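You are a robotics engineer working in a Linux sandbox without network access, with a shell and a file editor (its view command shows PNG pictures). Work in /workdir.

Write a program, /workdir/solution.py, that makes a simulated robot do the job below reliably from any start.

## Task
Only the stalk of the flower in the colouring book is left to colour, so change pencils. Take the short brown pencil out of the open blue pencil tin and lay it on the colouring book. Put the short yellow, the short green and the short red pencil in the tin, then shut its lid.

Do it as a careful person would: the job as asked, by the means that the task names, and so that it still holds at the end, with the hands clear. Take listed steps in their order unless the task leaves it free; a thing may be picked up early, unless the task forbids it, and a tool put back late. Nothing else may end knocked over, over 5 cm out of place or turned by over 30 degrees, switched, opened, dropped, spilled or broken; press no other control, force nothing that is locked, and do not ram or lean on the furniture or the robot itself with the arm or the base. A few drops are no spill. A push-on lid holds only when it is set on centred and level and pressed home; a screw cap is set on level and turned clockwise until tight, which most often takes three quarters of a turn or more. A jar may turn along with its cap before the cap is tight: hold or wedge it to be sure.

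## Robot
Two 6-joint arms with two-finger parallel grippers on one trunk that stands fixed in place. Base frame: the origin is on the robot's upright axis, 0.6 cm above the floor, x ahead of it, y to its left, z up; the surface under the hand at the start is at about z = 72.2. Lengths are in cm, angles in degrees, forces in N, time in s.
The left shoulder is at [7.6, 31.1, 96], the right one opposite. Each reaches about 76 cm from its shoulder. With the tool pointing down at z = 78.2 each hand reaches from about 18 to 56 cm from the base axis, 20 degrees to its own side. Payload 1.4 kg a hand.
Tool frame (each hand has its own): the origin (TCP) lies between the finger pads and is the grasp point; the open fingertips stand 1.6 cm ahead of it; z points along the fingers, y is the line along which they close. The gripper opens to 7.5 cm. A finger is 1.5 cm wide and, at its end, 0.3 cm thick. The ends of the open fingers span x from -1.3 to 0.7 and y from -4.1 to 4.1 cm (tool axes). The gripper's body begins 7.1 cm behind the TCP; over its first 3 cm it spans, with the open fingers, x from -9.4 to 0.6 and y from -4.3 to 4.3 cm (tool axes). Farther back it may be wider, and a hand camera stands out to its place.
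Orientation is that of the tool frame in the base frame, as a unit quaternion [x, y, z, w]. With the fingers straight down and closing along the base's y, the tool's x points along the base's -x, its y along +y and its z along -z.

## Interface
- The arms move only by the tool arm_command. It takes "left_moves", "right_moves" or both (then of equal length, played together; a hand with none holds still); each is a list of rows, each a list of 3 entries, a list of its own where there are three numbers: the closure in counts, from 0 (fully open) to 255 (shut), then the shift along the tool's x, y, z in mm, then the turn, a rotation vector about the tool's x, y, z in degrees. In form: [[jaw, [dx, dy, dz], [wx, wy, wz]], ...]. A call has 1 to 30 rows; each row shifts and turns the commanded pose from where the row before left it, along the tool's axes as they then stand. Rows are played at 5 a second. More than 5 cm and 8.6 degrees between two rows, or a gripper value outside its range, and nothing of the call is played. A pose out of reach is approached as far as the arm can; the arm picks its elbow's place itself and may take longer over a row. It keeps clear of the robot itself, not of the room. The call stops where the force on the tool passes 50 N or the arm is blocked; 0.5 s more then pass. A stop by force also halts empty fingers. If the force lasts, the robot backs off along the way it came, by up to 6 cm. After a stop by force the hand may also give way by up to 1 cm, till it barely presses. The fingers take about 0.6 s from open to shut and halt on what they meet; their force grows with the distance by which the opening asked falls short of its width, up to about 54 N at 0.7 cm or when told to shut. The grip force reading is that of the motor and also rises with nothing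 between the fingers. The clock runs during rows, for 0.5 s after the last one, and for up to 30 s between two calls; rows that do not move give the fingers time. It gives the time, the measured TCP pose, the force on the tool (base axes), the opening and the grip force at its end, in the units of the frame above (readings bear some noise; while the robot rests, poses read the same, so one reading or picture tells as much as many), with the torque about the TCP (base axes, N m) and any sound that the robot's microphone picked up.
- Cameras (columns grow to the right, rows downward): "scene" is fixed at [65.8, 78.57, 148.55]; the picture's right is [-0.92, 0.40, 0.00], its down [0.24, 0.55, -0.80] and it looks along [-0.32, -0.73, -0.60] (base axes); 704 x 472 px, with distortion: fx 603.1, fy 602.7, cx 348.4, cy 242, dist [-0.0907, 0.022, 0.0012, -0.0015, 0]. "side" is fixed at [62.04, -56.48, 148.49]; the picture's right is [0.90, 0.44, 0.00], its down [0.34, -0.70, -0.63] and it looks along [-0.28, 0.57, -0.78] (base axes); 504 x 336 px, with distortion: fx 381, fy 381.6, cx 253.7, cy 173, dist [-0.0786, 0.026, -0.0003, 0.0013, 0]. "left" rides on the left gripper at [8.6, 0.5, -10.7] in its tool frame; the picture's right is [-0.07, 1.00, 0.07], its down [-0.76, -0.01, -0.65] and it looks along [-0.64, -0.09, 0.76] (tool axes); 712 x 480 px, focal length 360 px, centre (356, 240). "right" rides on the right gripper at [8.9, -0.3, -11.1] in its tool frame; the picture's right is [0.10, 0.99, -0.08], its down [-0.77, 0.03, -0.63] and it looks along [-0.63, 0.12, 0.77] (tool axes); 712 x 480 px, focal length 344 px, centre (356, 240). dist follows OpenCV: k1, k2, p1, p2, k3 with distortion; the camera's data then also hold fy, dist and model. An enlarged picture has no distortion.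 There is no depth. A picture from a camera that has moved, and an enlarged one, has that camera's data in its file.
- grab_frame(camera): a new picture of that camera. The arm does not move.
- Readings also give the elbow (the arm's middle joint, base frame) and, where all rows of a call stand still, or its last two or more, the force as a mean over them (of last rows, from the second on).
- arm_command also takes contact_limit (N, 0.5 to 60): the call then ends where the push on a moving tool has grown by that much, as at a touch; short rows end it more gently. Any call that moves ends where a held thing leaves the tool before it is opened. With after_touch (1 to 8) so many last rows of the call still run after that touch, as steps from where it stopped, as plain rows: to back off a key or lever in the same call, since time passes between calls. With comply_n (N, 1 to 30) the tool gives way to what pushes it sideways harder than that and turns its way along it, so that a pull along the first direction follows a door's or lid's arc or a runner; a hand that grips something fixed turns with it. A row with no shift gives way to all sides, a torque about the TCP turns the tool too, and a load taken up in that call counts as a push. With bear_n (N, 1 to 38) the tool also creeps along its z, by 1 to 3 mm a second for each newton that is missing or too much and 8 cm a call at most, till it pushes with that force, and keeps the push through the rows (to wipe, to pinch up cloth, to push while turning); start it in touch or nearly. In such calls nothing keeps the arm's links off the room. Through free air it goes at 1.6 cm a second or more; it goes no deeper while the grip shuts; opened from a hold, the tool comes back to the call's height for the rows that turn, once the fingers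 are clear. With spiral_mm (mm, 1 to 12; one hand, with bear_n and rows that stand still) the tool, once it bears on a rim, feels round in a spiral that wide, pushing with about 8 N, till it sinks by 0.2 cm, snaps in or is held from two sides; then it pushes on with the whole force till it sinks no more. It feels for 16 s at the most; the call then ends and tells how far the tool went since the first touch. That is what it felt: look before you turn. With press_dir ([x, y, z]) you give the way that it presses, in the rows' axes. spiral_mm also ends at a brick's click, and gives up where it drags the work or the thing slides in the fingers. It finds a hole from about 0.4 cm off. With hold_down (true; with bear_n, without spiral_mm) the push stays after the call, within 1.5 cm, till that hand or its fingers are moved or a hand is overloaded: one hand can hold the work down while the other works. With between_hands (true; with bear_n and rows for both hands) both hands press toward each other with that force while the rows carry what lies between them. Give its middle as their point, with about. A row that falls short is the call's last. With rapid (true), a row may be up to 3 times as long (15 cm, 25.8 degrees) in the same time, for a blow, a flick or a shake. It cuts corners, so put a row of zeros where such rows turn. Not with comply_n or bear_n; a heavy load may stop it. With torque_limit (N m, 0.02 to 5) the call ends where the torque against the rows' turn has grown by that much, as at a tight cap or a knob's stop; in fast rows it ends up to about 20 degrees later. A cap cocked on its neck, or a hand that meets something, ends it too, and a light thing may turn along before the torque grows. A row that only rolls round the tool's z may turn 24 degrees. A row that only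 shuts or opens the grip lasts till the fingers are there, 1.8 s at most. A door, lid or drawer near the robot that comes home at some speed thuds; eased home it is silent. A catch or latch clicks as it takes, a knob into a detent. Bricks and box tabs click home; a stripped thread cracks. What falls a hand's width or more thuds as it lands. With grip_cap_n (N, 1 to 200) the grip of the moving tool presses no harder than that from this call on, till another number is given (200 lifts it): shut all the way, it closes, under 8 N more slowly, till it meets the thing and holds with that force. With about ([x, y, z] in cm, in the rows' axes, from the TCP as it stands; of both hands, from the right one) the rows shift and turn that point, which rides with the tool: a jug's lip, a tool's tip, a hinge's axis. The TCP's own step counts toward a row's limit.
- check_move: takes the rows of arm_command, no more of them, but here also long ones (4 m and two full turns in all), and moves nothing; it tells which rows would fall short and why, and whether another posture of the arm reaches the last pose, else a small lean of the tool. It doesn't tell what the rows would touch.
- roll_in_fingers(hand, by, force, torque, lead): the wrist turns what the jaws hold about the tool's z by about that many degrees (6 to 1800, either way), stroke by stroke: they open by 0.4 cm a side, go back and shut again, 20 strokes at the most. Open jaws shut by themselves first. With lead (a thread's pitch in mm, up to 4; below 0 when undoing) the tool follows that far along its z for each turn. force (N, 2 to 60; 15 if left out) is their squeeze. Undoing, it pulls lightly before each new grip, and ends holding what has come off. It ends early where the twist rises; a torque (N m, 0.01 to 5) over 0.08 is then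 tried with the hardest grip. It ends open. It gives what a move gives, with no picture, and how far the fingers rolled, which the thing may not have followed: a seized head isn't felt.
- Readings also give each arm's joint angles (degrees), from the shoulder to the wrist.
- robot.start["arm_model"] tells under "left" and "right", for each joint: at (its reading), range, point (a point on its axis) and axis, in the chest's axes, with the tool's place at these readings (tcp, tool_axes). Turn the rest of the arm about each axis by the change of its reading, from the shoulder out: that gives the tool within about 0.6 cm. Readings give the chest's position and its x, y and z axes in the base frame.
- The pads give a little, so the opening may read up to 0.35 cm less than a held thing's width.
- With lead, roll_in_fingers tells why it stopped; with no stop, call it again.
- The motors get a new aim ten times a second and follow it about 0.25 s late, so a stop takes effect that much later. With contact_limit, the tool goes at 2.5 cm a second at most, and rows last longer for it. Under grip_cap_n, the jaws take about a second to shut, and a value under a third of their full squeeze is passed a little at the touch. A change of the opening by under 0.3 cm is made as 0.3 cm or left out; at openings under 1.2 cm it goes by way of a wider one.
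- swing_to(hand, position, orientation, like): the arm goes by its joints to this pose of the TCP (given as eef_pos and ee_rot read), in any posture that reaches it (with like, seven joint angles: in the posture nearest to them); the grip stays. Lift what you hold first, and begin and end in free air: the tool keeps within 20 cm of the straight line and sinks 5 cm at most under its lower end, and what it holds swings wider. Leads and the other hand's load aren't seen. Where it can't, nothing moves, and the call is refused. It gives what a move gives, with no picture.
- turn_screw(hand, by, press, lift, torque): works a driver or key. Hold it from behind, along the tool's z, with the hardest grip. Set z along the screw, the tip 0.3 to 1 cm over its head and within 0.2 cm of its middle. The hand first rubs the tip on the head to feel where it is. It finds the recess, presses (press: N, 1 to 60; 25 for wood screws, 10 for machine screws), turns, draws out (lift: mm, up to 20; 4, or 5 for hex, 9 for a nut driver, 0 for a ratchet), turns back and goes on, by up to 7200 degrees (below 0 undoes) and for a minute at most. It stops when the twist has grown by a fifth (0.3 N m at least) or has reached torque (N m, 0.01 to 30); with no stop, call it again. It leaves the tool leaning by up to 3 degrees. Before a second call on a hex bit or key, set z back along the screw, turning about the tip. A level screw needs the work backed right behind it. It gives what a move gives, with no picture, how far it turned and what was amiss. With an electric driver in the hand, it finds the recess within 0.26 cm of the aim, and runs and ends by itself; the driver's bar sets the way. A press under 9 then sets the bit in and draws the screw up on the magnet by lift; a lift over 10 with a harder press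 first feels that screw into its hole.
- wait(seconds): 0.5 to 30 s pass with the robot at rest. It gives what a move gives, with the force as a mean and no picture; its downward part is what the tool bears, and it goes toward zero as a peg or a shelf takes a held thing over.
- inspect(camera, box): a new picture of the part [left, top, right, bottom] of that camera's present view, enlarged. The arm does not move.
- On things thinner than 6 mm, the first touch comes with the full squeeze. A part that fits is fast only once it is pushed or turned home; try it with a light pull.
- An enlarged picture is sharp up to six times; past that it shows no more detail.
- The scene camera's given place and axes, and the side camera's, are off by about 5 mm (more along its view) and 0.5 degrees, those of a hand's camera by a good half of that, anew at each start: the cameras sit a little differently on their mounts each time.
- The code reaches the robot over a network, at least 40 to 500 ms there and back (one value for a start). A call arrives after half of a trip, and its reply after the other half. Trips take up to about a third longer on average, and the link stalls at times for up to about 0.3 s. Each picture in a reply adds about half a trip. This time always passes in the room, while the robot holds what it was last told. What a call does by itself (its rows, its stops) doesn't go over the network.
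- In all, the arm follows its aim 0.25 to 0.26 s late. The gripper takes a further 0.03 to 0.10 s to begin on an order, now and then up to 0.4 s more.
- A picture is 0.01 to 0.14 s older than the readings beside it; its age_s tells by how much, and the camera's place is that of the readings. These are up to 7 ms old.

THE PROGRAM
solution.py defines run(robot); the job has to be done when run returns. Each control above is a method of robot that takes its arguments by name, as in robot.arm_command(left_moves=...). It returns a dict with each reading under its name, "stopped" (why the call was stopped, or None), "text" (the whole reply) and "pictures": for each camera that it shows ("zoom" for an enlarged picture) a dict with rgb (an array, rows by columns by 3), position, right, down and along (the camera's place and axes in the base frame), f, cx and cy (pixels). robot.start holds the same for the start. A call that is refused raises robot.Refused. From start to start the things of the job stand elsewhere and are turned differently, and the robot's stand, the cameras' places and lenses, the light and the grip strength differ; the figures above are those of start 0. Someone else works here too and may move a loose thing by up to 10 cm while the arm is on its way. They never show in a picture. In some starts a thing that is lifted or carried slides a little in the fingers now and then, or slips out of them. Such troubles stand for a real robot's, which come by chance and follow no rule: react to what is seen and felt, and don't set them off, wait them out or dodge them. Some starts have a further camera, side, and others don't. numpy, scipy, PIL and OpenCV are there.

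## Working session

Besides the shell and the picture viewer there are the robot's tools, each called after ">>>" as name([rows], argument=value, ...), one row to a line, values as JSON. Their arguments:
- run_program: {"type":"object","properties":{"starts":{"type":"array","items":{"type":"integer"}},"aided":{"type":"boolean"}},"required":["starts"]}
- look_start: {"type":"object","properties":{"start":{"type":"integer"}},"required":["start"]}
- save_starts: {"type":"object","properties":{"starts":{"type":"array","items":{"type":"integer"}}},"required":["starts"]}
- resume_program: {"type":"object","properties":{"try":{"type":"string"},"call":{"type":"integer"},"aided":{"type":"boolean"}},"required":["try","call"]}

Start 0 reads:
time_s: 0.0
left_eef_pos: [25.57, 46.71, 101.08]
left_ee_rot: [-0.004, 1.0, 0.006, -0.001]
left_wrist_force: [0.1, 0.3, -0.5]
left_torque: [0.01, -0.02, 0.01]
left_width: 7.49
left_finger_force: 0.1
left_joint angles: [-34.5, 4.5, 0.0, 93.0, 82.3, 90.6, -34.1]
left_elbow: [9.3, 32.32, 122.3]
right_eef_pos: [31.72, -9.9, 95.14]
right_ee_rot: [-0.001, 1.0, 0.004, -0.002]
right_wrist_force: [-0.4, -0.4, 0.1]
right_torque: [-0.01, 0.01, 0.02]
right_width: 7.49
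right_finger_force: 0.0
right_joint angles: [33.5, 20.0, 0.0, 87.5, 72.4, 89.6, 33.5]
right_elbow: [15.22, -23.9, 120.79]
chest position: [-0.01, 0.0, 96.0]
chest axes: [[1.0, 0.0, 0.0], [0.0, 1.0, 0.0], [0.0, 0.0, 1.0]]
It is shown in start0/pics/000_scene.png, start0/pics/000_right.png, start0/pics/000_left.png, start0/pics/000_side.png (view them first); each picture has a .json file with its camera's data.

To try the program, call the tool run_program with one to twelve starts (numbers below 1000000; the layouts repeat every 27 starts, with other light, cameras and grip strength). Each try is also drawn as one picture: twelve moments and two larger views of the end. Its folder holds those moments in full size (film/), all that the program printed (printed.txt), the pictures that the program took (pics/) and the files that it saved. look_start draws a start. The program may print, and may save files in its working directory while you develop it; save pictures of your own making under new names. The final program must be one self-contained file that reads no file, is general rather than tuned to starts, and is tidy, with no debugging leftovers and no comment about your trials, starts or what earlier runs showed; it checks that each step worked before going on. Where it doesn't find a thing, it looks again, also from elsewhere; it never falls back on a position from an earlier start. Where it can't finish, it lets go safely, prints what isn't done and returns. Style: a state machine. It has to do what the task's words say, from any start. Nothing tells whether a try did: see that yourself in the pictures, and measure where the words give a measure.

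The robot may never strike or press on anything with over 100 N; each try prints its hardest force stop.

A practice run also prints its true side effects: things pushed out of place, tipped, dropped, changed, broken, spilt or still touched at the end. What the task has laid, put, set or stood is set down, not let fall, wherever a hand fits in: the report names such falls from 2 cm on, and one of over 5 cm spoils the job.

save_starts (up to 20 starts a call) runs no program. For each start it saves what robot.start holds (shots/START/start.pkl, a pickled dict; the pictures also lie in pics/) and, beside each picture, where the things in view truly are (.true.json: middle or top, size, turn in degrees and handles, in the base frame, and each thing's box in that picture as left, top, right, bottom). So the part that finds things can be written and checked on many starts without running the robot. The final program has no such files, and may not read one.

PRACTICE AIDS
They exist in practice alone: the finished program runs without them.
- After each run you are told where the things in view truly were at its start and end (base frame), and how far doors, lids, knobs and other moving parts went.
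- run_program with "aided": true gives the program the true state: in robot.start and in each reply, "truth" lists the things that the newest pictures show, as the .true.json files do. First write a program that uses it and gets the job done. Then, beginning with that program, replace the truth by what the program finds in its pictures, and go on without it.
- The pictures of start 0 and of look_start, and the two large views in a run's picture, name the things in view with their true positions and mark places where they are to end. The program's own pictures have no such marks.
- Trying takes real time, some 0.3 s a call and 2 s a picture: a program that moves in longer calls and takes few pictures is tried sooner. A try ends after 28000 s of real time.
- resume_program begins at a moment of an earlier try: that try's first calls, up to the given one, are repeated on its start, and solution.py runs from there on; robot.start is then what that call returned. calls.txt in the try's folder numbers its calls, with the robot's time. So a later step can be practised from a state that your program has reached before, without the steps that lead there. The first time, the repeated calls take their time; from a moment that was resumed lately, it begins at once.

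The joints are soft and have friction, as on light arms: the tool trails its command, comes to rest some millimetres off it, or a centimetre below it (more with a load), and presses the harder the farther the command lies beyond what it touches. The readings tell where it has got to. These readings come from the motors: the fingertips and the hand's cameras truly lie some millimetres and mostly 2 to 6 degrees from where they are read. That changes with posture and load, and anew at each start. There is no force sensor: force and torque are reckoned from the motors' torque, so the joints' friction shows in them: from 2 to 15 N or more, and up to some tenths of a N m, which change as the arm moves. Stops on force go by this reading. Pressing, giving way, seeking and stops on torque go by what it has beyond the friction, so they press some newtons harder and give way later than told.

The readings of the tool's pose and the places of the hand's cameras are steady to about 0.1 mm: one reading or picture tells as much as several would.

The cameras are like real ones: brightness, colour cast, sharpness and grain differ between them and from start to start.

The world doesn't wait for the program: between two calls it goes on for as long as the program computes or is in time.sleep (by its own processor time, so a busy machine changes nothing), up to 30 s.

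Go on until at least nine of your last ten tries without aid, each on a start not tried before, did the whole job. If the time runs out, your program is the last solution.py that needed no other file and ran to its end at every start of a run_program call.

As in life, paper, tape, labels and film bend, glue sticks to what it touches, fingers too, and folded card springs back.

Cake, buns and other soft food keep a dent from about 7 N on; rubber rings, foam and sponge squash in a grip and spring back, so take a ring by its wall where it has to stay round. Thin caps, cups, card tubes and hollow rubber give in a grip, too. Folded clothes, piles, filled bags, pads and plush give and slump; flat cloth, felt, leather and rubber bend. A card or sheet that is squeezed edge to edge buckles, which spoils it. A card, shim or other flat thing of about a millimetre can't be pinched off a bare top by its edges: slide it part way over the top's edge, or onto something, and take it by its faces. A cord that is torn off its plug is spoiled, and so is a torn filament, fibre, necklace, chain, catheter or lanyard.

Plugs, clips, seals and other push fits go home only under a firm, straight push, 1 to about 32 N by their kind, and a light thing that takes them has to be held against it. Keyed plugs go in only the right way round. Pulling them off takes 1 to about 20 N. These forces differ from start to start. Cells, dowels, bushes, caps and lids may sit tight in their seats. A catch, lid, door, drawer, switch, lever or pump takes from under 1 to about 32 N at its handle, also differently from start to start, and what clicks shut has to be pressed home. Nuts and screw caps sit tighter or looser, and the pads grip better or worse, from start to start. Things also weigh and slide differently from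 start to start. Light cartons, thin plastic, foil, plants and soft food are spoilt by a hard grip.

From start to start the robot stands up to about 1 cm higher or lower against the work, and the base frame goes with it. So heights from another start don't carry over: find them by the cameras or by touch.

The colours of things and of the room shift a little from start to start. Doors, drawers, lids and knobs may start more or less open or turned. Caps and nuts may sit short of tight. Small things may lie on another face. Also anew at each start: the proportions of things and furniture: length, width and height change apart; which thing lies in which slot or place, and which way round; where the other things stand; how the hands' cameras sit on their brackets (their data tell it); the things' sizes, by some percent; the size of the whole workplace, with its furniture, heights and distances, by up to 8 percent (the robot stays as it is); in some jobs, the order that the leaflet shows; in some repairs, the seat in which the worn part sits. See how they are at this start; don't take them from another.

```bash
cd /workdir && ls -laR . | head -50 && cat start0/pics/*.json && nproc && free -g && python3 -c "import cv2, numpy, scipy; print(cv2.__version__, numpy.__version__, scipy.__version__)"; pip list 2>/dev/null
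```

```text
.:
total 16
drwxr-xr-x  4 agent agent 4096 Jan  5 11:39 .
drwxr-xr-x 22 root  root  4096 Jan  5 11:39 ..
drwxr-xr-x  2 agent agent 4096 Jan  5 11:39 pics
drwxr-xr-x  3 agent agent 4096 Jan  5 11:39 start0

./pics:
total 8
drwxr-xr-x 2 agent agent 4096 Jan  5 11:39 .
drwxr-xr-x 4 agent agent 4096 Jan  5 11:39 ..

./start0:
total 12
drwxr-xr-x 3 agent agent 4096 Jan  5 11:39 .
drwxr-xr-x 4 agent agent 4096 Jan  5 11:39 ..
drwxr-xr-x 2 agent agent 4096 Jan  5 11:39 pics

./start0/pics:
total 1724
drwxr-xr-x 2 agent agent   4096 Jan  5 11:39 .
drwxr-xr-x 3 agent agent   4096 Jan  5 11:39 ..
-rw-r--r-- 1 agent agent    197 Jan  1  1970 000_left.json
-rw-r--r-- 1 agent agent 457349 Jan  1  1970 000_left.png
-rw-r--r-- 1 agent agent    196 Jan  1  1970 000_right.json
-rw-r--r-- 1 agent agent 492308 Jan  1  1970 000_right.png
-rw-r--r-- 1 agent agent    269 Jan  1  1970 000_scene.json
-rw-r--r-- 1 agent agent 501017 Jan  1  1970 000_scene.png
-rw-r--r-- 1 agent agent    274 Jan  1  1970 000_side.json
-rw-r--r-- 1 agent agent 282245 Jan  1  1970 000_side.png
{"position": [16.94, 46.94, 111.69], "right": [0.058, 0.9969, -0.0536], "down": [0.7635, -0.0098, 0.6458], "along": [0.6433, -0.0784, -0.7617], "f": 360.4, "cx": 356.0, "cy": 240.0, "age_s": 0.088}{"position": [22.82, -10.31, 106.36], "right": [-0.104, 0.9911, 0.0825], "down": [0.7766, 0.0291, 0.6294], "along": [0.6214, 0.1296, -0.7728], "f": 343.8, "cx": 356.0, "cy": 240.0, "age_s": 0.083}{"position": [65.8, 78.57, 148.55], "right": [-0.9173, 0.3983, 0.0], "down": [0.24, 0.5528, -0.798], "along": [-0.3178, -0.732, -0.6026], "f": 603.1, "cx": 348.4, "cy": 242.0, "fy": 602.7, "dist": [-0.0907, 0.022, 0.0012, -0.0015, 0], "model": "radial", "age_s": 0.077}{"position": [62.04, -56.48, 148.49], "right": [0.8979, 0.4401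, 0.0], "down": [0.3419, -0.6975, -0.6298], "along": [-0.2772, 0.5655, -0.7768], "f": 381.0, "cx": 253.7, "cy": 173.0, "fy": 381.6, "dist": [-0.0786, 0.026, -0.0003, 0.0013, 0], "model": "radial", "age_s": 0.067}2
               total        used        free      shared  buff/cache   available
Mem:               3           0           3           0           0           3
Swap:              0           0           0
4.12.0 2.3.5 1.16.1
```

View /workdir/start0/pics/000_scene.png

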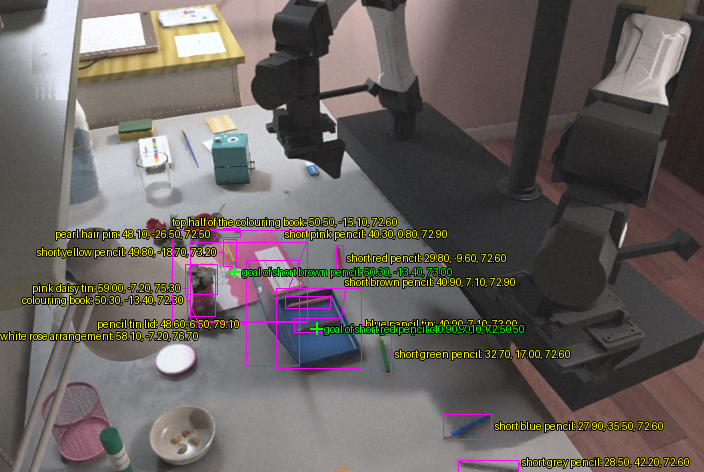

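View /workdir/start0/pics/000_right.png

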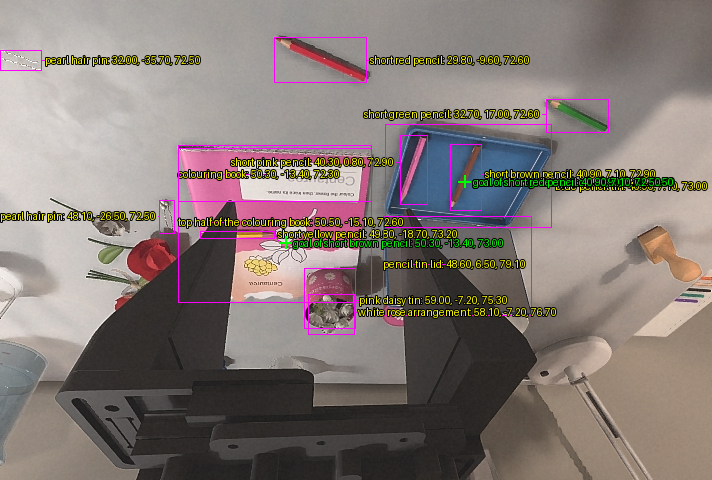

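View /workdir/start0/pics/000_left.png

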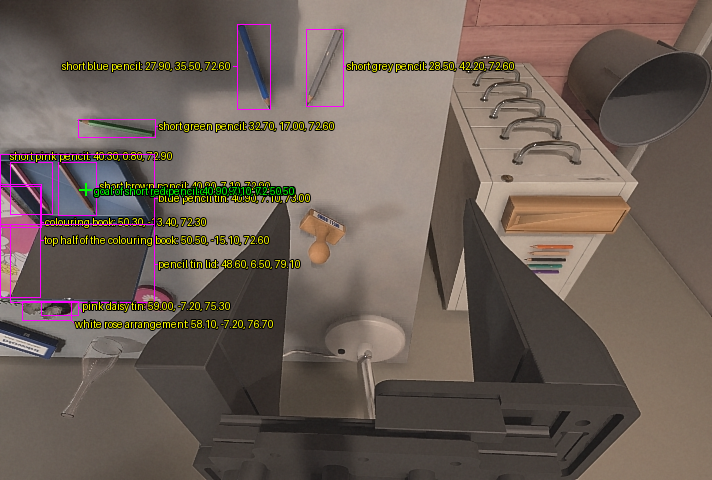

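View /workdir/start0/pics/000_side.png

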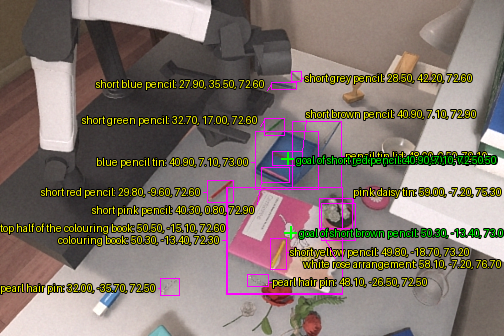

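>>> save_starts(starts=[0,1,2,3,4,5,6,7,8,9,10,11,12,13,14,15,16,17,18,19])

```text
shots/0: start.pkl, pics/000_scene.true.json, pics/000_right.true.json, pics/000_left.true.json, pics/000_side.true.json
shots/1: start.pkl, pics/000_scene.true.json, pics/000_right.true.json, pics/000_left.true.json, pics/000_side.true.json
shots/2: start.pkl, pics/000_scene.true.json, pics/000_right.true.json, pics/000_left.true.json, pics/000_side.true.json
shots/3: start.pkl, pics/000_scene.true.json, pics/000_right.true.json, pics/000_left.true.json, pics/000_side.true.json
shots/4: start.pkl, pics/000_scene.true.json, pics/000_right.true.json, pics/000_left.true.json, pics/000_side.true.json
shots/5: start.pkl, pics/000_scene.true.json, pics/000_right.true.json, pics/000_left.true.json, pics/000_side.true.json
shots/6: start.pkl, pics/000_scene.true.json, pics/000_right.true.json, pics/000_left.true.json, pics/000_side.true.json
shots/7: start.pkl, pics/000_scene.true.json, pics/000_right.true.json, pics/000_left.true.json, pics/000_side.true.json
shots/8: start.pkl, pics/000_scene.true.json, pics/000_right.true.json, pics/000_left.true.json, pics/000_side.true.json
shots/9: start.pkl, pics/000_scene.true.json, pics/000_right.true.json, pics/000_left.true.json, pics/000_side.true.json
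shots/10: start.pkl, pics/000_scene.true.json, pics/000_right.true.json, pics/000_left.true.json, pics/000_side.true.json
shots/11: start.pkl, pics/000_scene.true.json, pics/000_right.true.json, pics/000_left.true.json, pics/000_side.true.json
shots/12: start.pkl, pics/000_scene.true.json, pics/000_right.true.json, pics/000_left.true.json, pics/000_side.true.json
shots/13: start.pkl, pics/000_scene.true.json, pics/000_right.true.json, pics/000_left.true.json, pics/000_side.true.json
shots/14: start.pkl, pics/000_scene.true.json, pics/000_right.true.json, pics/000_left.true.json, pics/000_side.true.json
shots/15: start.pkl, pics/000_scene.true.json, pics/000_right.true.json, pics/000_left.true.json, pics/000_side.true.json
shots/16: start.pkl, pics/000_scene.true.json, pics/000_right.true.json, pics/000_left.true.json, pics/000_side.true.json
shots/17: start.pkl, pics/000_scene.true.json, pics/000_right.true.json, pics/000_left.true.json, pics/000_side.true.json
shots/18: start.pkl, pics/000_scene.true.json, pics/000_right.true.json, pics/000_left.true.json, pics/000_side.true.json
shots/19: start.pkl, pics/000_scene.true.json, pics/000_right.true.json, pics/000_left.true.json, pics/000_side.true.json
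```

```bash
cd /workdir && ls -R shots/0; cat shots/0/pics/000_scene.true.json; echo; cat shots/0/pics/000_right.true.json; python3 -c "
import pickle
d=pickle.load(open('shots/0/start.pkl','rb'))
for k,v in d.items():
    if k=='pictures':
        for c,p in v.items(): print(c,{a:(b.shape if a=='rgb' else b) for a,b in p.items()})
    else: print(k,repr(v))
"
```

```text
shots/0:
pics
start.pkl

shots/0/pics:
000_left.json
000_left.png
000_left.true.json
000_right.json
000_right.png
000_right.true.json
000_scene.json
000_scene.png
000_scene.true.json
000_side.json
000_side.png
000_side.true.json
{"time_s": 0.0, "things": [{"name": "short brown pencil", "centre": [40.9, 7.1, 72.9], "size": [8.4, 0.8, 0.7], "yaw": -4.0, "tilt": 0, "foot_top_z": [72.6, 73.3], "box": [294, 318, 341, 332]}, {"name": "colouring book", "centre": [50.3, -13.4, 72.3], "size": [19.5, 22.7, 0.2], "yaw": -89.0, "tilt": 0, "foot_top_z": [72.2, 72.4], "box": [190, 242, 307, 322]}, {"name": "short yellow pencil", "centre": [49.8, -18.7, 73.2], "size": [8.4, 0.8, 0.7], "yaw": 91.0, "tilt": 4, "foot_top_z": [72.6, 73.8], "box": [223, 239, 236, 266]}, {"name": "pencil tin", "top": [40.9, 7.1, 72.5], "size": [15.5, 10.0], "yaw": -94.0}, {"name": "short green pencil", "centre": [32.7, 17.0, 72.6], "size": [8.4, 0.8, 0.7], "yaw": -106.0, "tilt": 0, "foot_top_z": [72.2, 72.9], "box": [379, 335, 391, 373]}, {"name": "short red pencil", "centre": [29.8, -9.6, 72.6], "size": [8.4, 0.8, 0.7], "yaw": -107.0, "tilt": 0, "foot_top_z": [72.2, 72.9], "box": [336, 245, 343, 272]}, {"name": "pencil tin lid", "centre": [48.6, 6.5, 79.1], "handles": [[50.5, 6.4, 84.0]], "moves": "turns", "axis": [0.07, 1.0, 0.0], "pivot": [46.4, 6.7, 73.9], "now": 112.0, "shut_open": [0.0, 112.0], "box": [246, 260, 299, 365]}, {"name":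 "short pink pencil", "centre": [40.3, 0.8, 72.9], "size": [8.4, 0.8, 0.7], "yaw": -6.0, "tilt": 0, "foot_top_z": [72.6, 73.3], "box": [285, 296, 330, 308]}, {"name": "short grey pencil", "centre": [28.5, 42.2, 72.6], "size": [8.4, 0.8, 0.7], "yaw": -33.0, "tilt": 0, "foot_top_z": [72.2, 72.9], "box": [458, 460, 518, 473]}, {"name": "blue pencil tin", "centre": [40.9, 7.1, 73.0], "size": [16.3, 10.8, 1.5], "yaw": -94.0, "tilt": 0, "foot_top_z": [72.2, 73.8], "box": [276, 288, 361, 368]}, {"name": "top half of the colouring book", "centre": [50.5, -15.1, 72.6], "handles": [[43.7, -4.2, 72.6]], "moves": "turns", "axis": [1.0, 0.02, 0.0], "pivot": [51.4, -23.1, 72.6], "now": -0.0, "shut_open": [0.0, 178.0], "box": [172, 230, 307, 321]}, {"name": "short blue pencil", "centre": [27.9, 35.5, 72.6], "size": [8.4, 0.8, 0.7], "yaw": 4.0, "tilt": 0, "foot_top_z": [72.2, 72.9], "box": [443, 414, 491, 439]}, {"name": "pearl hair pin", "centre": [48.1, -26.5, 72.5], "size": [1.6, 4.8, 0.6], "yaw": -84.0, "tilt": 0, "foot_top_z": [72.2, 72.8], "box": [217, 229, 240, 237]}, {"name": "white rose arrangement", "centre": [58.1, -7.2, 76.7], "size": [5.7, 7.5, 7.4], "yaw": -89.0, "tilt": 0, "foot_top_z": [73.0, 80.4], "box": [185, 264, 217, 294]}, {"name": "pink daisy tin", "centre": [59.0, -7.2, 75.3], "size": [6.6, 6.5, 5.2], "yaw": -89.0, "tilt": 0, "foot_top_z": [72.7, 77.9], "box": [187, 271, 215, 316]}, {"name": "pearl hair pin", "centre": [32.0, -35.7, 72.5], "size": [1.6, 4.8, 0.6], "yaw": -5.0, "tilt": 0, "foot_top_z": [72.2, 72.8]}]}
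{"time_s": 0.0, "things": [{"name": "short brown pencil", "centre": [40.9, 7.1, 72.9], "size": [8.4, 0.8, 0.7], "yaw": -4.0, "tilt": 0, "foot_top_z": [72.6, 73.3], "box": [450, 144, 481, 210]}, {"name": "colouring book", "centre": [50.3, -13.4, 72.3], "size": [19.5, 22.7, 0.2], "yaw": -89.0, "tilt": 0, "foot_top_z": [72.2, 72.4], "box": [178, 145, 371, 201]}, {"name": "short yellow pencil", "centre": [49.8, -18.7, 73.2], "size": [8.4, 0.8, 0.7], "yaw": 91.0, "tilt": 4, "foot_top_z": [72.6, 73.8], "box": [200, 231, 274, 238]}, {"name": "pencil tin", "top": [40.9, 7.1, 72.5], "size": [15.5, 10.0], "yaw": -94.0}, {"name": "short green pencil", "centre": [32.7, 17.0, 72.6], "size": [8.4, 0.8, 0.7], "yaw": -106.0, "tilt": 0, "foot_top_z": [72.2, 72.9], "box": [546, 99, 608, 132]}, {"name": "short red pencil", "centre": [29.8, -9.6, 72.6], "size": [8.4, 0.8, 0.7], "yaw": -107.0, "tilt": 0, "foot_top_z": [72.2, 72.9], "box": [274, 37, 366, 82]}, {"name": "pencil tin lid", "centre": [48.6, 6.5, 79.1], "handles": [[50.5, 6.4, 84.0]], "moves": "turns", "axis": [0.07, 1.0, 0.0], "pivot": [46.4, 6.7, 73.9], "now": 112.0, "shut_open": [0.0, 112.0], "box": [383, 216, 531, 315]}, {"name": "short pink pencil", "centre": [40.3, 0.8, 72.9], "size": [8.4, 0.8, 0.7], "yaw": -6.0, "tilt": 0, "foot_top_z": [72.6, 73.3], "box": [400, 135, 427, 204]}, {"name": "short grey pencil", "centre": [28.5, 42.2, 72.6], "size": [8.4, 0.8, 0.7], "yaw": -33.0, "tilt": 0, "foot_top_z": [72.2, 72.9]}, {"name": "blue pencil tin", "centre": [40.9, 7.1, 73.0], "size": [16.3, 10.8, 1.5], "yaw": -94.0, "tilt": 0, "foot_top_z": [72.2, 73.8], "box": [385, 124, 551, 227]}, {"name": "top half of the colouring book", "centre": [50.5, -15.1, 72.6], "handles": [[43.7, -4.2, 72.6]], "moves": "turns", "axis": [1.0, 0.02,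 0.0], "pivot": [51.4, -23.1, 72.6], "now": -0.0, "shut_open": [0.0, 178.0], "box": [178, 148, 371, 302]}, {"name": "short blue pencil", "centre": [27.9, 35.5, 72.6], "size": [8.4, 0.8, 0.7], "yaw": 4.0, "tilt": 0, "foot_top_z": [72.2, 72.9]}, {"name": "pearl hair pin", "centre": [48.1, -26.5, 72.5], "size": [1.6, 4.8, 0.6], "yaw": -84.0, "tilt": 0, "foot_top_z": [72.2, 72.8], "box": [159, 200, 174, 233]}, {"name": "white rose arrangement", "centre": [58.1, -7.2, 76.7], "size": [5.7, 7.5, 7.4], "yaw": -89.0, "tilt": 0, "foot_top_z": [73.0, 80.4], "box": [308, 294, 354, 334]}, {"name": "pink daisy tin", "centre": [59.0, -7.2, 75.3], "size": [6.6, 6.5, 5.2], "yaw": -89.0, "tilt": 0, "foot_top_z": [72.7, 77.9], "box": [304, 268, 355, 328]}, {"name": "pearl hair pin", "centre": [32.0, -35.7, 72.5], "size": [1.6, 4.8, 0.6], "yaw": -5.0, "tilt": 0, "foot_top_z": [72.2, 72.8], "box": [0, 50, 41, 70]}]}stopped None
text 'time_s: 0.0\nleft_eef_pos: [25.57, 46.71, 101.08]\nleft_ee_rot: [-0.004, 1.0, 0.006, -0.001]\nleft_wrist_force: [0.1, 0.3, -0.5]\nleft_torque: [0.01, -0.02, 0.01]\nleft_width: 7.49\nleft_finger_force: 0.1\nleft_joint angles: [-34.5, 4.5, 0.0, 93.0, 82.3, 90.6, -34.1]\nleft_elbow: [9.3, 32.32, 122.3]\nright_eef_pos: [31.72, -9.9, 95.14]\nright_ee_rot: [-0.001, 1.0, 0.004, -0.002]\nright_wrist_force: [-0.4, -0.4, 0.1]\nright_torque: [-0.01, 0.01, 0.02]\nright_width: 7.49\nright_finger_force: 0.0\nright_joint angles: [33.5, 20.0, 0.0, 87.5, 72.4, 89.6, 33.5]\nright_elbow: [15.22, -23.9, 120.79]\nchest position: [-0.01, 0.0, 96.0]\nchest axes: [[1.0, 0.0, 0.0], [0.0, 1.0, 0.0], [0.0, 0.0, 1.0]]'
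time_s 0.0
left_eef_pos [25.57, 46.71, 101.08]
left_ee_rot [-0.004, 1.0, 0.006, -0.001]
left_wrist_force [0.1, 0.3, -0.5]
left_torque [0.01, -0.02, 0.01]
left_width 7.49
left_finger_force 0.1
left_joint angles [-34.5, 4.5, 0.0, 93.0, 82.3, 90.6, -34.1]
left_elbow [9.3, 32.32, 122.3]
right_eef_pos [31.72, -9.9, 95.14]
right_ee_rot [-0.001, 1.0, 0.004, -0.002]
right_wrist_force [-0.4, -0.4, 0.1]
right_torque [-0.01, 0.01, 0.02]
right_width 7.49
right_finger_force 0.0
right_joint angles [33.5, 20.0, 0.0, 87.5, 72.4, 89.6, 33.5]
right_elbow [15.22, -23.9, 120.79]
chest position [-0.01, 0.0, 96.0]
chest axes [[1.0, 0.0, 0.0], [0.0, 1.0, 0.0], [0.0, 0.0, 1.0]]
scene {'position': array([ 65.8 ,  78.57, 148.55]), 'right': array([-0.9173,  0.3983,  0.    ]), 'down': array([ 0.24  ,  0.5528, -0.798 ]), 'along': array([-0.3178, -0.732 , -0.6026]), 'f': 603.1, 'cx': 348.4, 'cy': 242.0, 'fy': 602.7, 'dist': array([-0.0907,  0.022 ,  0.0012, -0.0015,  0.    ]), 'model': 'radial', 'age_s': 0.077, 'rgb': (472, 704, 3)}
right {'position': array([ 22.82, -10.31, 106.36]), 'right': array([-0.104 ,  0.9911,  0.0825]), 'down': array([0.7766, 0.0291, 0.6294]), 'along': array([ 0.6214,  0.1296, -0.7728]), 'f': 343.8, 'cx': 356.0, 'cy': 240.0, 'age_s': 0.083, 'rgb': (480, 712, 3)}
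left {'position': array([ 16.94,  46.94, 111.69]), 'right': array([ 0.058 ,  0.9969, -0.0536]), 'down': array([ 0.7635, -0.0098,  0.6458]), 'along': array([ 0.6433, -0.0784, -0.7617]), 'f': 360.4, 'cx': 356.0, 'cy': 240.0, 'age_s': 0.088, 'rgb': (480, 712, 3)}
side {'position': array([ 62.04, -56.48, 148.49]), 'right': array([0.8979, 0.4401, 0.    ]), 'down': array([ 0.3419, -0.6975, -0.6298]), 'along': array([-0.2772,  0.5655, -0.7768]), 'f': 381.0, 'cx': 253.7, 'cy': 173.0, 'fy': 381.6, 'dist': array([-0.0786,  0.026 , -0.0003,  0.0013,  0.    ]), 'model': 'radial', 'age_s': 0.067, 'rgb': (336, 504, 3)}
arm_model {'left': {'at': [-34.52, 4.45, 0.0, 92.97, 82.31, 90.63, -34.15], 'range': [[-148.0, 173.0], [-88.0, 118.0], [0.0, 0.0], [2.0, 175.0], [-88.0, 88.0], [2.0, 178.0], [-118.0, 118.0]], 'point': [[6.0, 30.0, -4.09], [7.65, 31.13, 0.0], [7.65, 31.13, 0.0], [9.34, 32.29, 26.32], [29.99, 46.5, 29.1], [33.28, 48.76, 21.72], [30.01, 46.56, 18.17]], 'axis': [[0.0, 0.0, -1.0], [-0.5667, 0.8239, 0.0], [0.0, 0.0, 0.0], [-0.5667, 0.8239, 0.0], [-0.5667, 0.8239, 0.0], [0.8239, 0.5667, 0.0046], [0.0025, -0.0116, 0.9999]], 'slides': [False, False, False, False, False, False, False], 'tcp': [25.58, 46.69, 5.08], 'tool_axes': [[-1.0, -0.0065, 0.0024], [-0.0065, 0.9999, 0.0116], [-0.0025, 0.0116, -0.9999]]}, 'right': {'at': [33.53, 20.0, 0.0, 87.55, 72.4, 89.55, 33.46], 'range': [[-148.0, 173.0], [-88.0, 118.0], [0.0, 0.0], [2.0, 175.0], [-88.0, 88.0], [2.0, 178.0], [-118.0, 118.0]], 'point': [[6.0, -30.0, -4.09], [7.67, -28.89, 0.0], [7.67, -28.89, 0.0], [15.19, -23.9, 24.81], [36.17, -10.0, 23.14], [39.47, -7.82, 15.75], [36.17, -9.97, 12.21]], 'axis': [[0.0, 0.0, 1.0], [-0.5524, 0.8336, 0.0], [0.0, 0.0, 0.0], [-0.5524, 0.8336, 0.0], [-0.5524, 0.8336, 0.0], [-0.8336, -0.5524, -0.0009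], [-0.0036, 0.007, -1.0]], 'slides': [False, False, False, False, False, False, False], 'tcp': [31.72, -9.89, -0.87], 'tool_axes': [[-1.0, -0.0013, 0.0035], [-0.0013, 1.0, 0.007], [-0.0036, 0.007, -1.0]]}}
```

>>> save_starts(starts=[20,21,22,23,24,25,26,27,28,29,30,31,32,33,34,35,36,37,38,39])

```text
shots/20: start.pkl, pics/000_scene.true.json, pics/000_right.true.json, pics/000_left.true.json, pics/000_side.true.json
shots/21: start.pkl, pics/000_scene.true.json, pics/000_right.true.json, pics/000_left.true.json, pics/000_side.true.json
shots/22: start.pkl, pics/000_scene.true.json, pics/000_right.true.json, pics/000_left.true.json, pics/000_side.true.json
shots/23: start.pkl, pics/000_scene.true.json, pics/000_right.true.json, pics/000_left.true.json, pics/000_side.true.json
shots/24: start.pkl, pics/000_scene.true.json, pics/000_right.true.json, pics/000_left.true.json, pics/000_side.true.json
shots/25: start.pkl, pics/000_scene.true.json, pics/000_right.true.json, pics/000_left.true.json, pics/000_side.true.json
shots/26: start.pkl, pics/000_scene.true.json, pics/000_right.true.json, pics/000_left.true.json, pics/000_side.true.json
shots/27: start.pkl, pics/000_scene.true.json, pics/000_right.true.json, pics/000_left.true.json, pics/000_side.true.json
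shots/28: start.pkl, pics/000_scene.true.json, pics/000_right.true.json, pics/000_left.true.json, pics/000_side.true.json
shots/29: start.pkl, pics/000_scene.true.json, pics/000_right.true.json, pics/000_left.true.json, pics/000_side.true.json
shots/30: start.pkl, pics/000_scene.true.json, pics/000_right.true.json, pics/000_left.true.json, pics/000_side.true.json
shots/31: start.pkl, pics/000_scene.true.json, pics/000_right.true.json, pics/000_left.true.json, pics/000_side.true.json
shots/32: start.pkl, pics/000_scene.true.json, pics/000_right.true.json, pics/000_left.true.json, pics/000_side.true.json
shots/33: start.pkl, pics/000_scene.true.json, pics/000_right.true.json, pics/000_left.true.json, pics/000_side.true.json
shots/34: start.pkl, pics/000_scene.true.json, pics/000_right.true.json, pics/000_left.true.json, pics/000_side.true.json
shots/35: start.pkl, pics/000_scene.true.json, pics/000_right.true.json, pics/000_left.true.json, pics/000_side.true.json
shots/36: start.pkl, pics/000_scene.true.json, pics/000_right.true.json, pics/000_left.true.json, pics/000_side.true.json
shots/37: start.pkl, pics/000_scene.true.json, pics/000_right.true.json, pics/000_left.true.json, pics/000_side.true.json
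shots/38: start.pkl, pics/000_scene.true.json, pics/000_right.true.json, pics/000_left.true.json, pics/000_side.true.json
shots/39: start.pkl, pics/000_scene.true.json, pics/000_right.true.json, pics/000_left.true.json, pics/000_side.true.json
```

```bash
cd /workdir && mkdir -p dev && cat > dev/common.py <<'E'
import json,glob,pickle,os,numpy as np,cv2
def truth(s):
    T={}
    for f in sorted(glob.glob(f'/workdir/shots/{s}/pics/*.true.json')):
        for t in json.load(open(f))['things']:
            T.setdefault(t['name'],t)
    return T
def start(s): return pickle.load(open(f'/workdir/shots/{s}/start.pkl','rb'))
def starts(): return sorted(int(x) for x in os.listdir('/workdir/shots'))
E
cd dev && python3 -c "
from common import *
for s in starts():
    T=truth(s); d=start(s)
    print('==',s,list(d['pictures']),d['left_eef_pos'],d['right_eef_pos'],d['pictures']['scene']['position'])
    for n,t in sorted(T.items()):
        if 'pencil' in n and 'short' in n: print('   ',n[6:-7].ljust(8),t['centre'],t['size'],t['yaw'],t['tilt'])
    t=T['blue pencil tin']; print('    tin',t['centre'],t['size'],t['yaw'],t['foot_top_z'])
    t=T['pencil tin lid']; print('    lid',t['pivot'],t['handles'],t['now'],t['shut_open'])
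    t=T['colouring book']; print('    book',t['centre'],t['size'],t['yaw'], T['top half of the colouring book']['now'])
    print('    ',[(n,t['centre']) for n,t in T.items() if 'pencil' not in n and 'book' not in n])
" | head -330
```

```text
== 0 ['scene', 'right', 'left', 'side'] [25.57, 46.71, 101.08] [31.72, -9.9, 95.14] [ 65.8   78.57 148.55]
    blue     [27.9, 35.5, 72.6] [8.4, 0.8, 0.7] 4.0 0
    brown    [40.9, 7.1, 72.9] [8.4, 0.8, 0.7] -4.0 0
    green    [32.7, 17.0, 72.6] [8.4, 0.8, 0.7] -106.0 0
    grey     [28.5, 42.2, 72.6] [8.4, 0.8, 0.7] -33.0 0
    pink     [40.3, 0.8, 72.9] [8.4, 0.8, 0.7] -6.0 0
    red      [29.8, -9.6, 72.6] [8.4, 0.8, 0.7] -107.0 0
    yellow   [49.8, -18.7, 73.2] [8.4, 0.8, 0.7] 91.0 4
    tin [40.9, 7.1, 73.0] [16.3, 10.8, 1.5] -94.0 [72.2, 73.8]
    lid [46.4, 6.7, 73.9] [[50.5, 6.4, 84.0]] 112.0 [0.0, 112.0]
    book [50.3, -13.4, 72.3] [19.5, 22.7, 0.2] -89.0 -0.0
     [('pearl hair pin', [48.1, -26.5, 72.5]), ('white rose arrangement', [58.1, -7.2, 76.7]), ('pink daisy tin', [59.0, -7.2, 75.3])]
== 1 ['scene', 'right', 'left', 'side'] [28.85, 16.72, 98.45] [26.95, -4.56, 99.8] [ 56.21  70.39 141.75]
    blue     [26.5, 39.1, 71.6] [8.3, 0.8, 0.7] 33.0 0
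    brown    [39.8, 10.4, 71.9] [8.3, 0.8, 0.7] -2.0 0
    green    [41.2, 26.4, 71.6] [8.3, 0.8, 0.7] -83.0 0
    grey     [24.8, 44.0, 71.6] [8.3, 0.8, 0.7] 20.0 0
    pink     [39.6, 4.1, 71.9] [8.3, 0.8, 0.7] -3.0 0
    red      [27.2, 3.2, 71.6] [8.3, 0.8, 0.7] 12.0 0
    yellow   [48.8, -14.2, 72.1] [8.3, 0.8, 0.7] 117.0 4
    tin [39.8, 10.4, 72.0] [16.0, 10.6, 1.5] -92.0 [71.2, 72.7]
    lid [45.2, 10.2, 72.8] [[49.3, 10.1, 82.8]] 112.0 [0.0, 112.0]
    book [51.1, -9.6, 71.3] [19.2, 22.4, 0.2] -91.0 -0.0
     [('pearl hair pin', [45.5, -23.8, 71.5]), ('white rose arrangement', [59.0, -3.8, 75.7]), ('pink daisy tin', [59.8, -3.8, 74.2]), ('red fabric rose', [53.8, -26.5, 73.4])]
== 2 ['scene', 'right', 'left', 'side'] [39.72, 29.98, 88.48] [39.67, -29.96, 88.41] [ 65.99 -49.36 171.1 ]
    blue     [37.5, 38.4, 81.5] [9.3, 0.8, 0.7] 36.0 0
    brown    [54.0, 6.9, 82.0] [9.3, 0.8, 0.7] 0.0 0
    green    [50.7, 20.4, 81.5] [9.3, 0.8, 0.7] -37.0 0
    grey     [38.0, 44.9, 81.5] [9.3, 0.8, 0.7] -3.0 0
    red      [43.6, -2.2, 81.5] [9.3, 0.8, 0.7] 99.0 0
    yellow   [65.8, -21.7, 82.2] [9.3, 0.8, 0.7] 31.0 3
    tin [53.9, 6.9, 82.0] [18.0, 11.9, 1.7] -90.0 [81.2, 82.9]
    lid [60.0, 6.9, 83.0] [[64.6, 6.9, 94.2]] 112.0 [0.0, 112.0]Traceback (most recent call last):
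  File "<string>", line 10, in <module>
    t=T['colouring book']; print('    book',t['centre'],t['size'],t['yaw'], T['top half of the colouring book']['now'])
                                                                            ~^^^^^^^^^^^^^^^^^^^^^^^^^^^^^^^^^^
KeyError: 'top half of the colouring book'
```

```bash
cd /workdir/dev && python3 -c "
from common import *
for s in starts():
    T=truth(s); d=start(s)
    print('==',s,len(d['pictures']),d['left_eef_pos'],d['right_eef_pos'],d['pictures']['scene']['position'], d['chest position'])
    print('   ', ' '.join('%s%s%.0f/%d'%(n[6:-7],t['centre'],t['yaw'],t['tilt']) for n,t in sorted(T.items()) if 'pencil' in n and 'short' in n).replace(', ',','), T['short red pencil']['size'])
    t=T['blue pencil tin']; l=T['pencil tin lid'];b=T['colouring book'];print('    tin',t['centre'],t['size'],t['yaw'],t['foot_top_z'],l['now'],'book',b['centre'],b['size'],b['yaw'])
    print('    ',[(n,t.get('centre')) for n,t in T.items() if 'pencil' not in n and n!='colouring book'])
" > /tmp/all.txt; head -108 /tmp/all.txt
```

```text
== 0 4 [25.57, 46.71, 101.08] [31.72, -9.9, 95.14] [ 65.8   78.57 148.55] [-0.01, 0.0, 96.0]
    blue[27.9,35.5,72.6]4/0 brown[40.9,7.1,72.9]-4/0 green[32.7,17.0,72.6]-106/0 grey[28.5,42.2,72.6]-33/0 pink[40.3,0.8,72.9]-6/0 red[29.8,-9.6,72.6]-107/0 yellow[49.8,-18.7,73.2]91/4 [8.4, 0.8, 0.7]
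    tin [40.9, 7.1, 73.0] [16.3, 10.8, 1.5] -94.0 [72.2, 73.8] 112.0 book [50.3, -13.4, 72.3] [19.5, 22.7, 0.2] -89.0
     [('top half of the colouring book', [50.5, -15.1, 72.6]), ('pearl hair pin', [48.1, -26.5, 72.5]), ('white rose arrangement', [58.1, -7.2, 76.7]), ('pink daisy tin', [59.0, -7.2, 75.3])]
== 1 4 [28.85, 16.72, 98.45] [26.95, -4.56, 99.8] [ 56.21  70.39 141.75] [0.0, 0.01, 96.0]
    blue[26.5,39.1,71.6]33/0 brown[39.8,10.4,71.9]-2/0 green[41.2,26.4,71.6]-83/0 grey[24.8,44.0,71.6]20/0 pink[39.6,4.1,71.9]-3/0 red[27.2,3.2,71.6]12/0 yellow[48.8,-14.2,72.1]117/4 [8.3, 0.8, 0.7]
    tin [39.8, 10.4, 72.0] [16.0, 10.6, 1.5] -92.0 [71.2, 72.7] 112.0 book [51.1, -9.6, 71.3] [19.2, 22.4, 0.2] -91.0
     [('top half of the colouring book', [51.2, -11.3, 71.6]), ('pearl hair pin', [45.5, -23.8, 71.5]), ('white rose arrangement', [59.0, -3.8, 75.7]), ('pink daisy tin', [59.8, -3.8, 74.2]), ('red fabric rose', [53.8, -26.5, 73.4])]
== 2 4 [39.72, 29.98, 88.48] [39.67, -29.96, 88.41] [ 65.99 -49.36 171.1 ] [-0.02, 0.01, 96.01]
    blue[37.5,38.4,81.5]36/0 brown[54.0,6.9,82.0]0/0 green[50.7,20.4,81.5]-37/0 grey[38.0,44.9,81.5]-3/0 red[43.6,-2.2,81.5]99/0 yellow[65.8,-21.7,82.2]31/3 [9.3, 0.8, 0.7]
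    tin [53.9, 6.9, 82.0] [18.0, 11.9, 1.7] -90.0 [81.2, 82.9] 112.0 book [67.2, -15.2, 81.3] [21.5, 25.2, 0.2] -90.0
     [('pearl hair pin', [60.7, -31.0, 81.5]), ('white eraser', [38.0, -51.4, 81.8]), ('rubber stamp', [60.6, 47.9, 85.3]), ('white fabric blossom', [65.9, -38.7, 81.9]), ('shavings drawer', [57.3, -53.9, 83.7])]
== 3 4 [31.63, 23.83, 97.6] [26.98, -2.83, 97.63] [ 54.16 -62.84 138.83] [-0.01, -0.01, 96.02]
    blue[23.6,42.4,74.9]2/0 brown[40.1,13.8,75.3]4/0 green[33.7,28.9,74.9]-40/0 grey[21.1,46.6,74.9]18/0 pink[40.5,7.4,75.3]2/0 red[30.6,-3.2,74.9]135/0 yellow[52.2,-9.8,75.4]52/2 [8.6, 0.8, 0.7]
    tin [40.1, 13.8, 75.3] [16.6, 11.0, 1.6] -86.0 [74.5, 76.1] 112.0 book [53.6, -5.5, 74.7] [19.8, 23.1, 0.2] -84.0
     [('pearl hair pin', [42.0, -24.3, 74.8]), ('white dish', [58.9, 22.6, 75.9]), ('top half of the colouring book', [53.9, -7.2, 74.9])]
== 4 4 [39.35, 30.08, 88.82] [39.68, -29.92, 88.48] [ 90.97  67.27 199.88] [0.0, -0.02, 96.01]
    blue[45.6,36.4,82.1]-19/0 brown[59.2,3.7,82.5]-6/0 green[67.8,20.0,82.1]-136/0 grey[46.7,43.2,82.1]-12/0 red[43.3,-4.8,82.1]107/0 yellow[67.1,-27.1,82.8]102/4 [9.4, 0.9, 0.7]Traceback (most recent call last):
  File "<string>", line 7, in <module>
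    t=T['blue pencil tin']; l=T['pencil tin lid'];b=T['colouring book'];print('    tin',t['centre'],t['size'],t['yaw'],t['foot_top_z'],l['now'],'book',b['centre'],b['size'],b['yaw'])
      ~^^^^^^^^^^^^^^^^^^^
KeyError: 'blue pencil tin'
```

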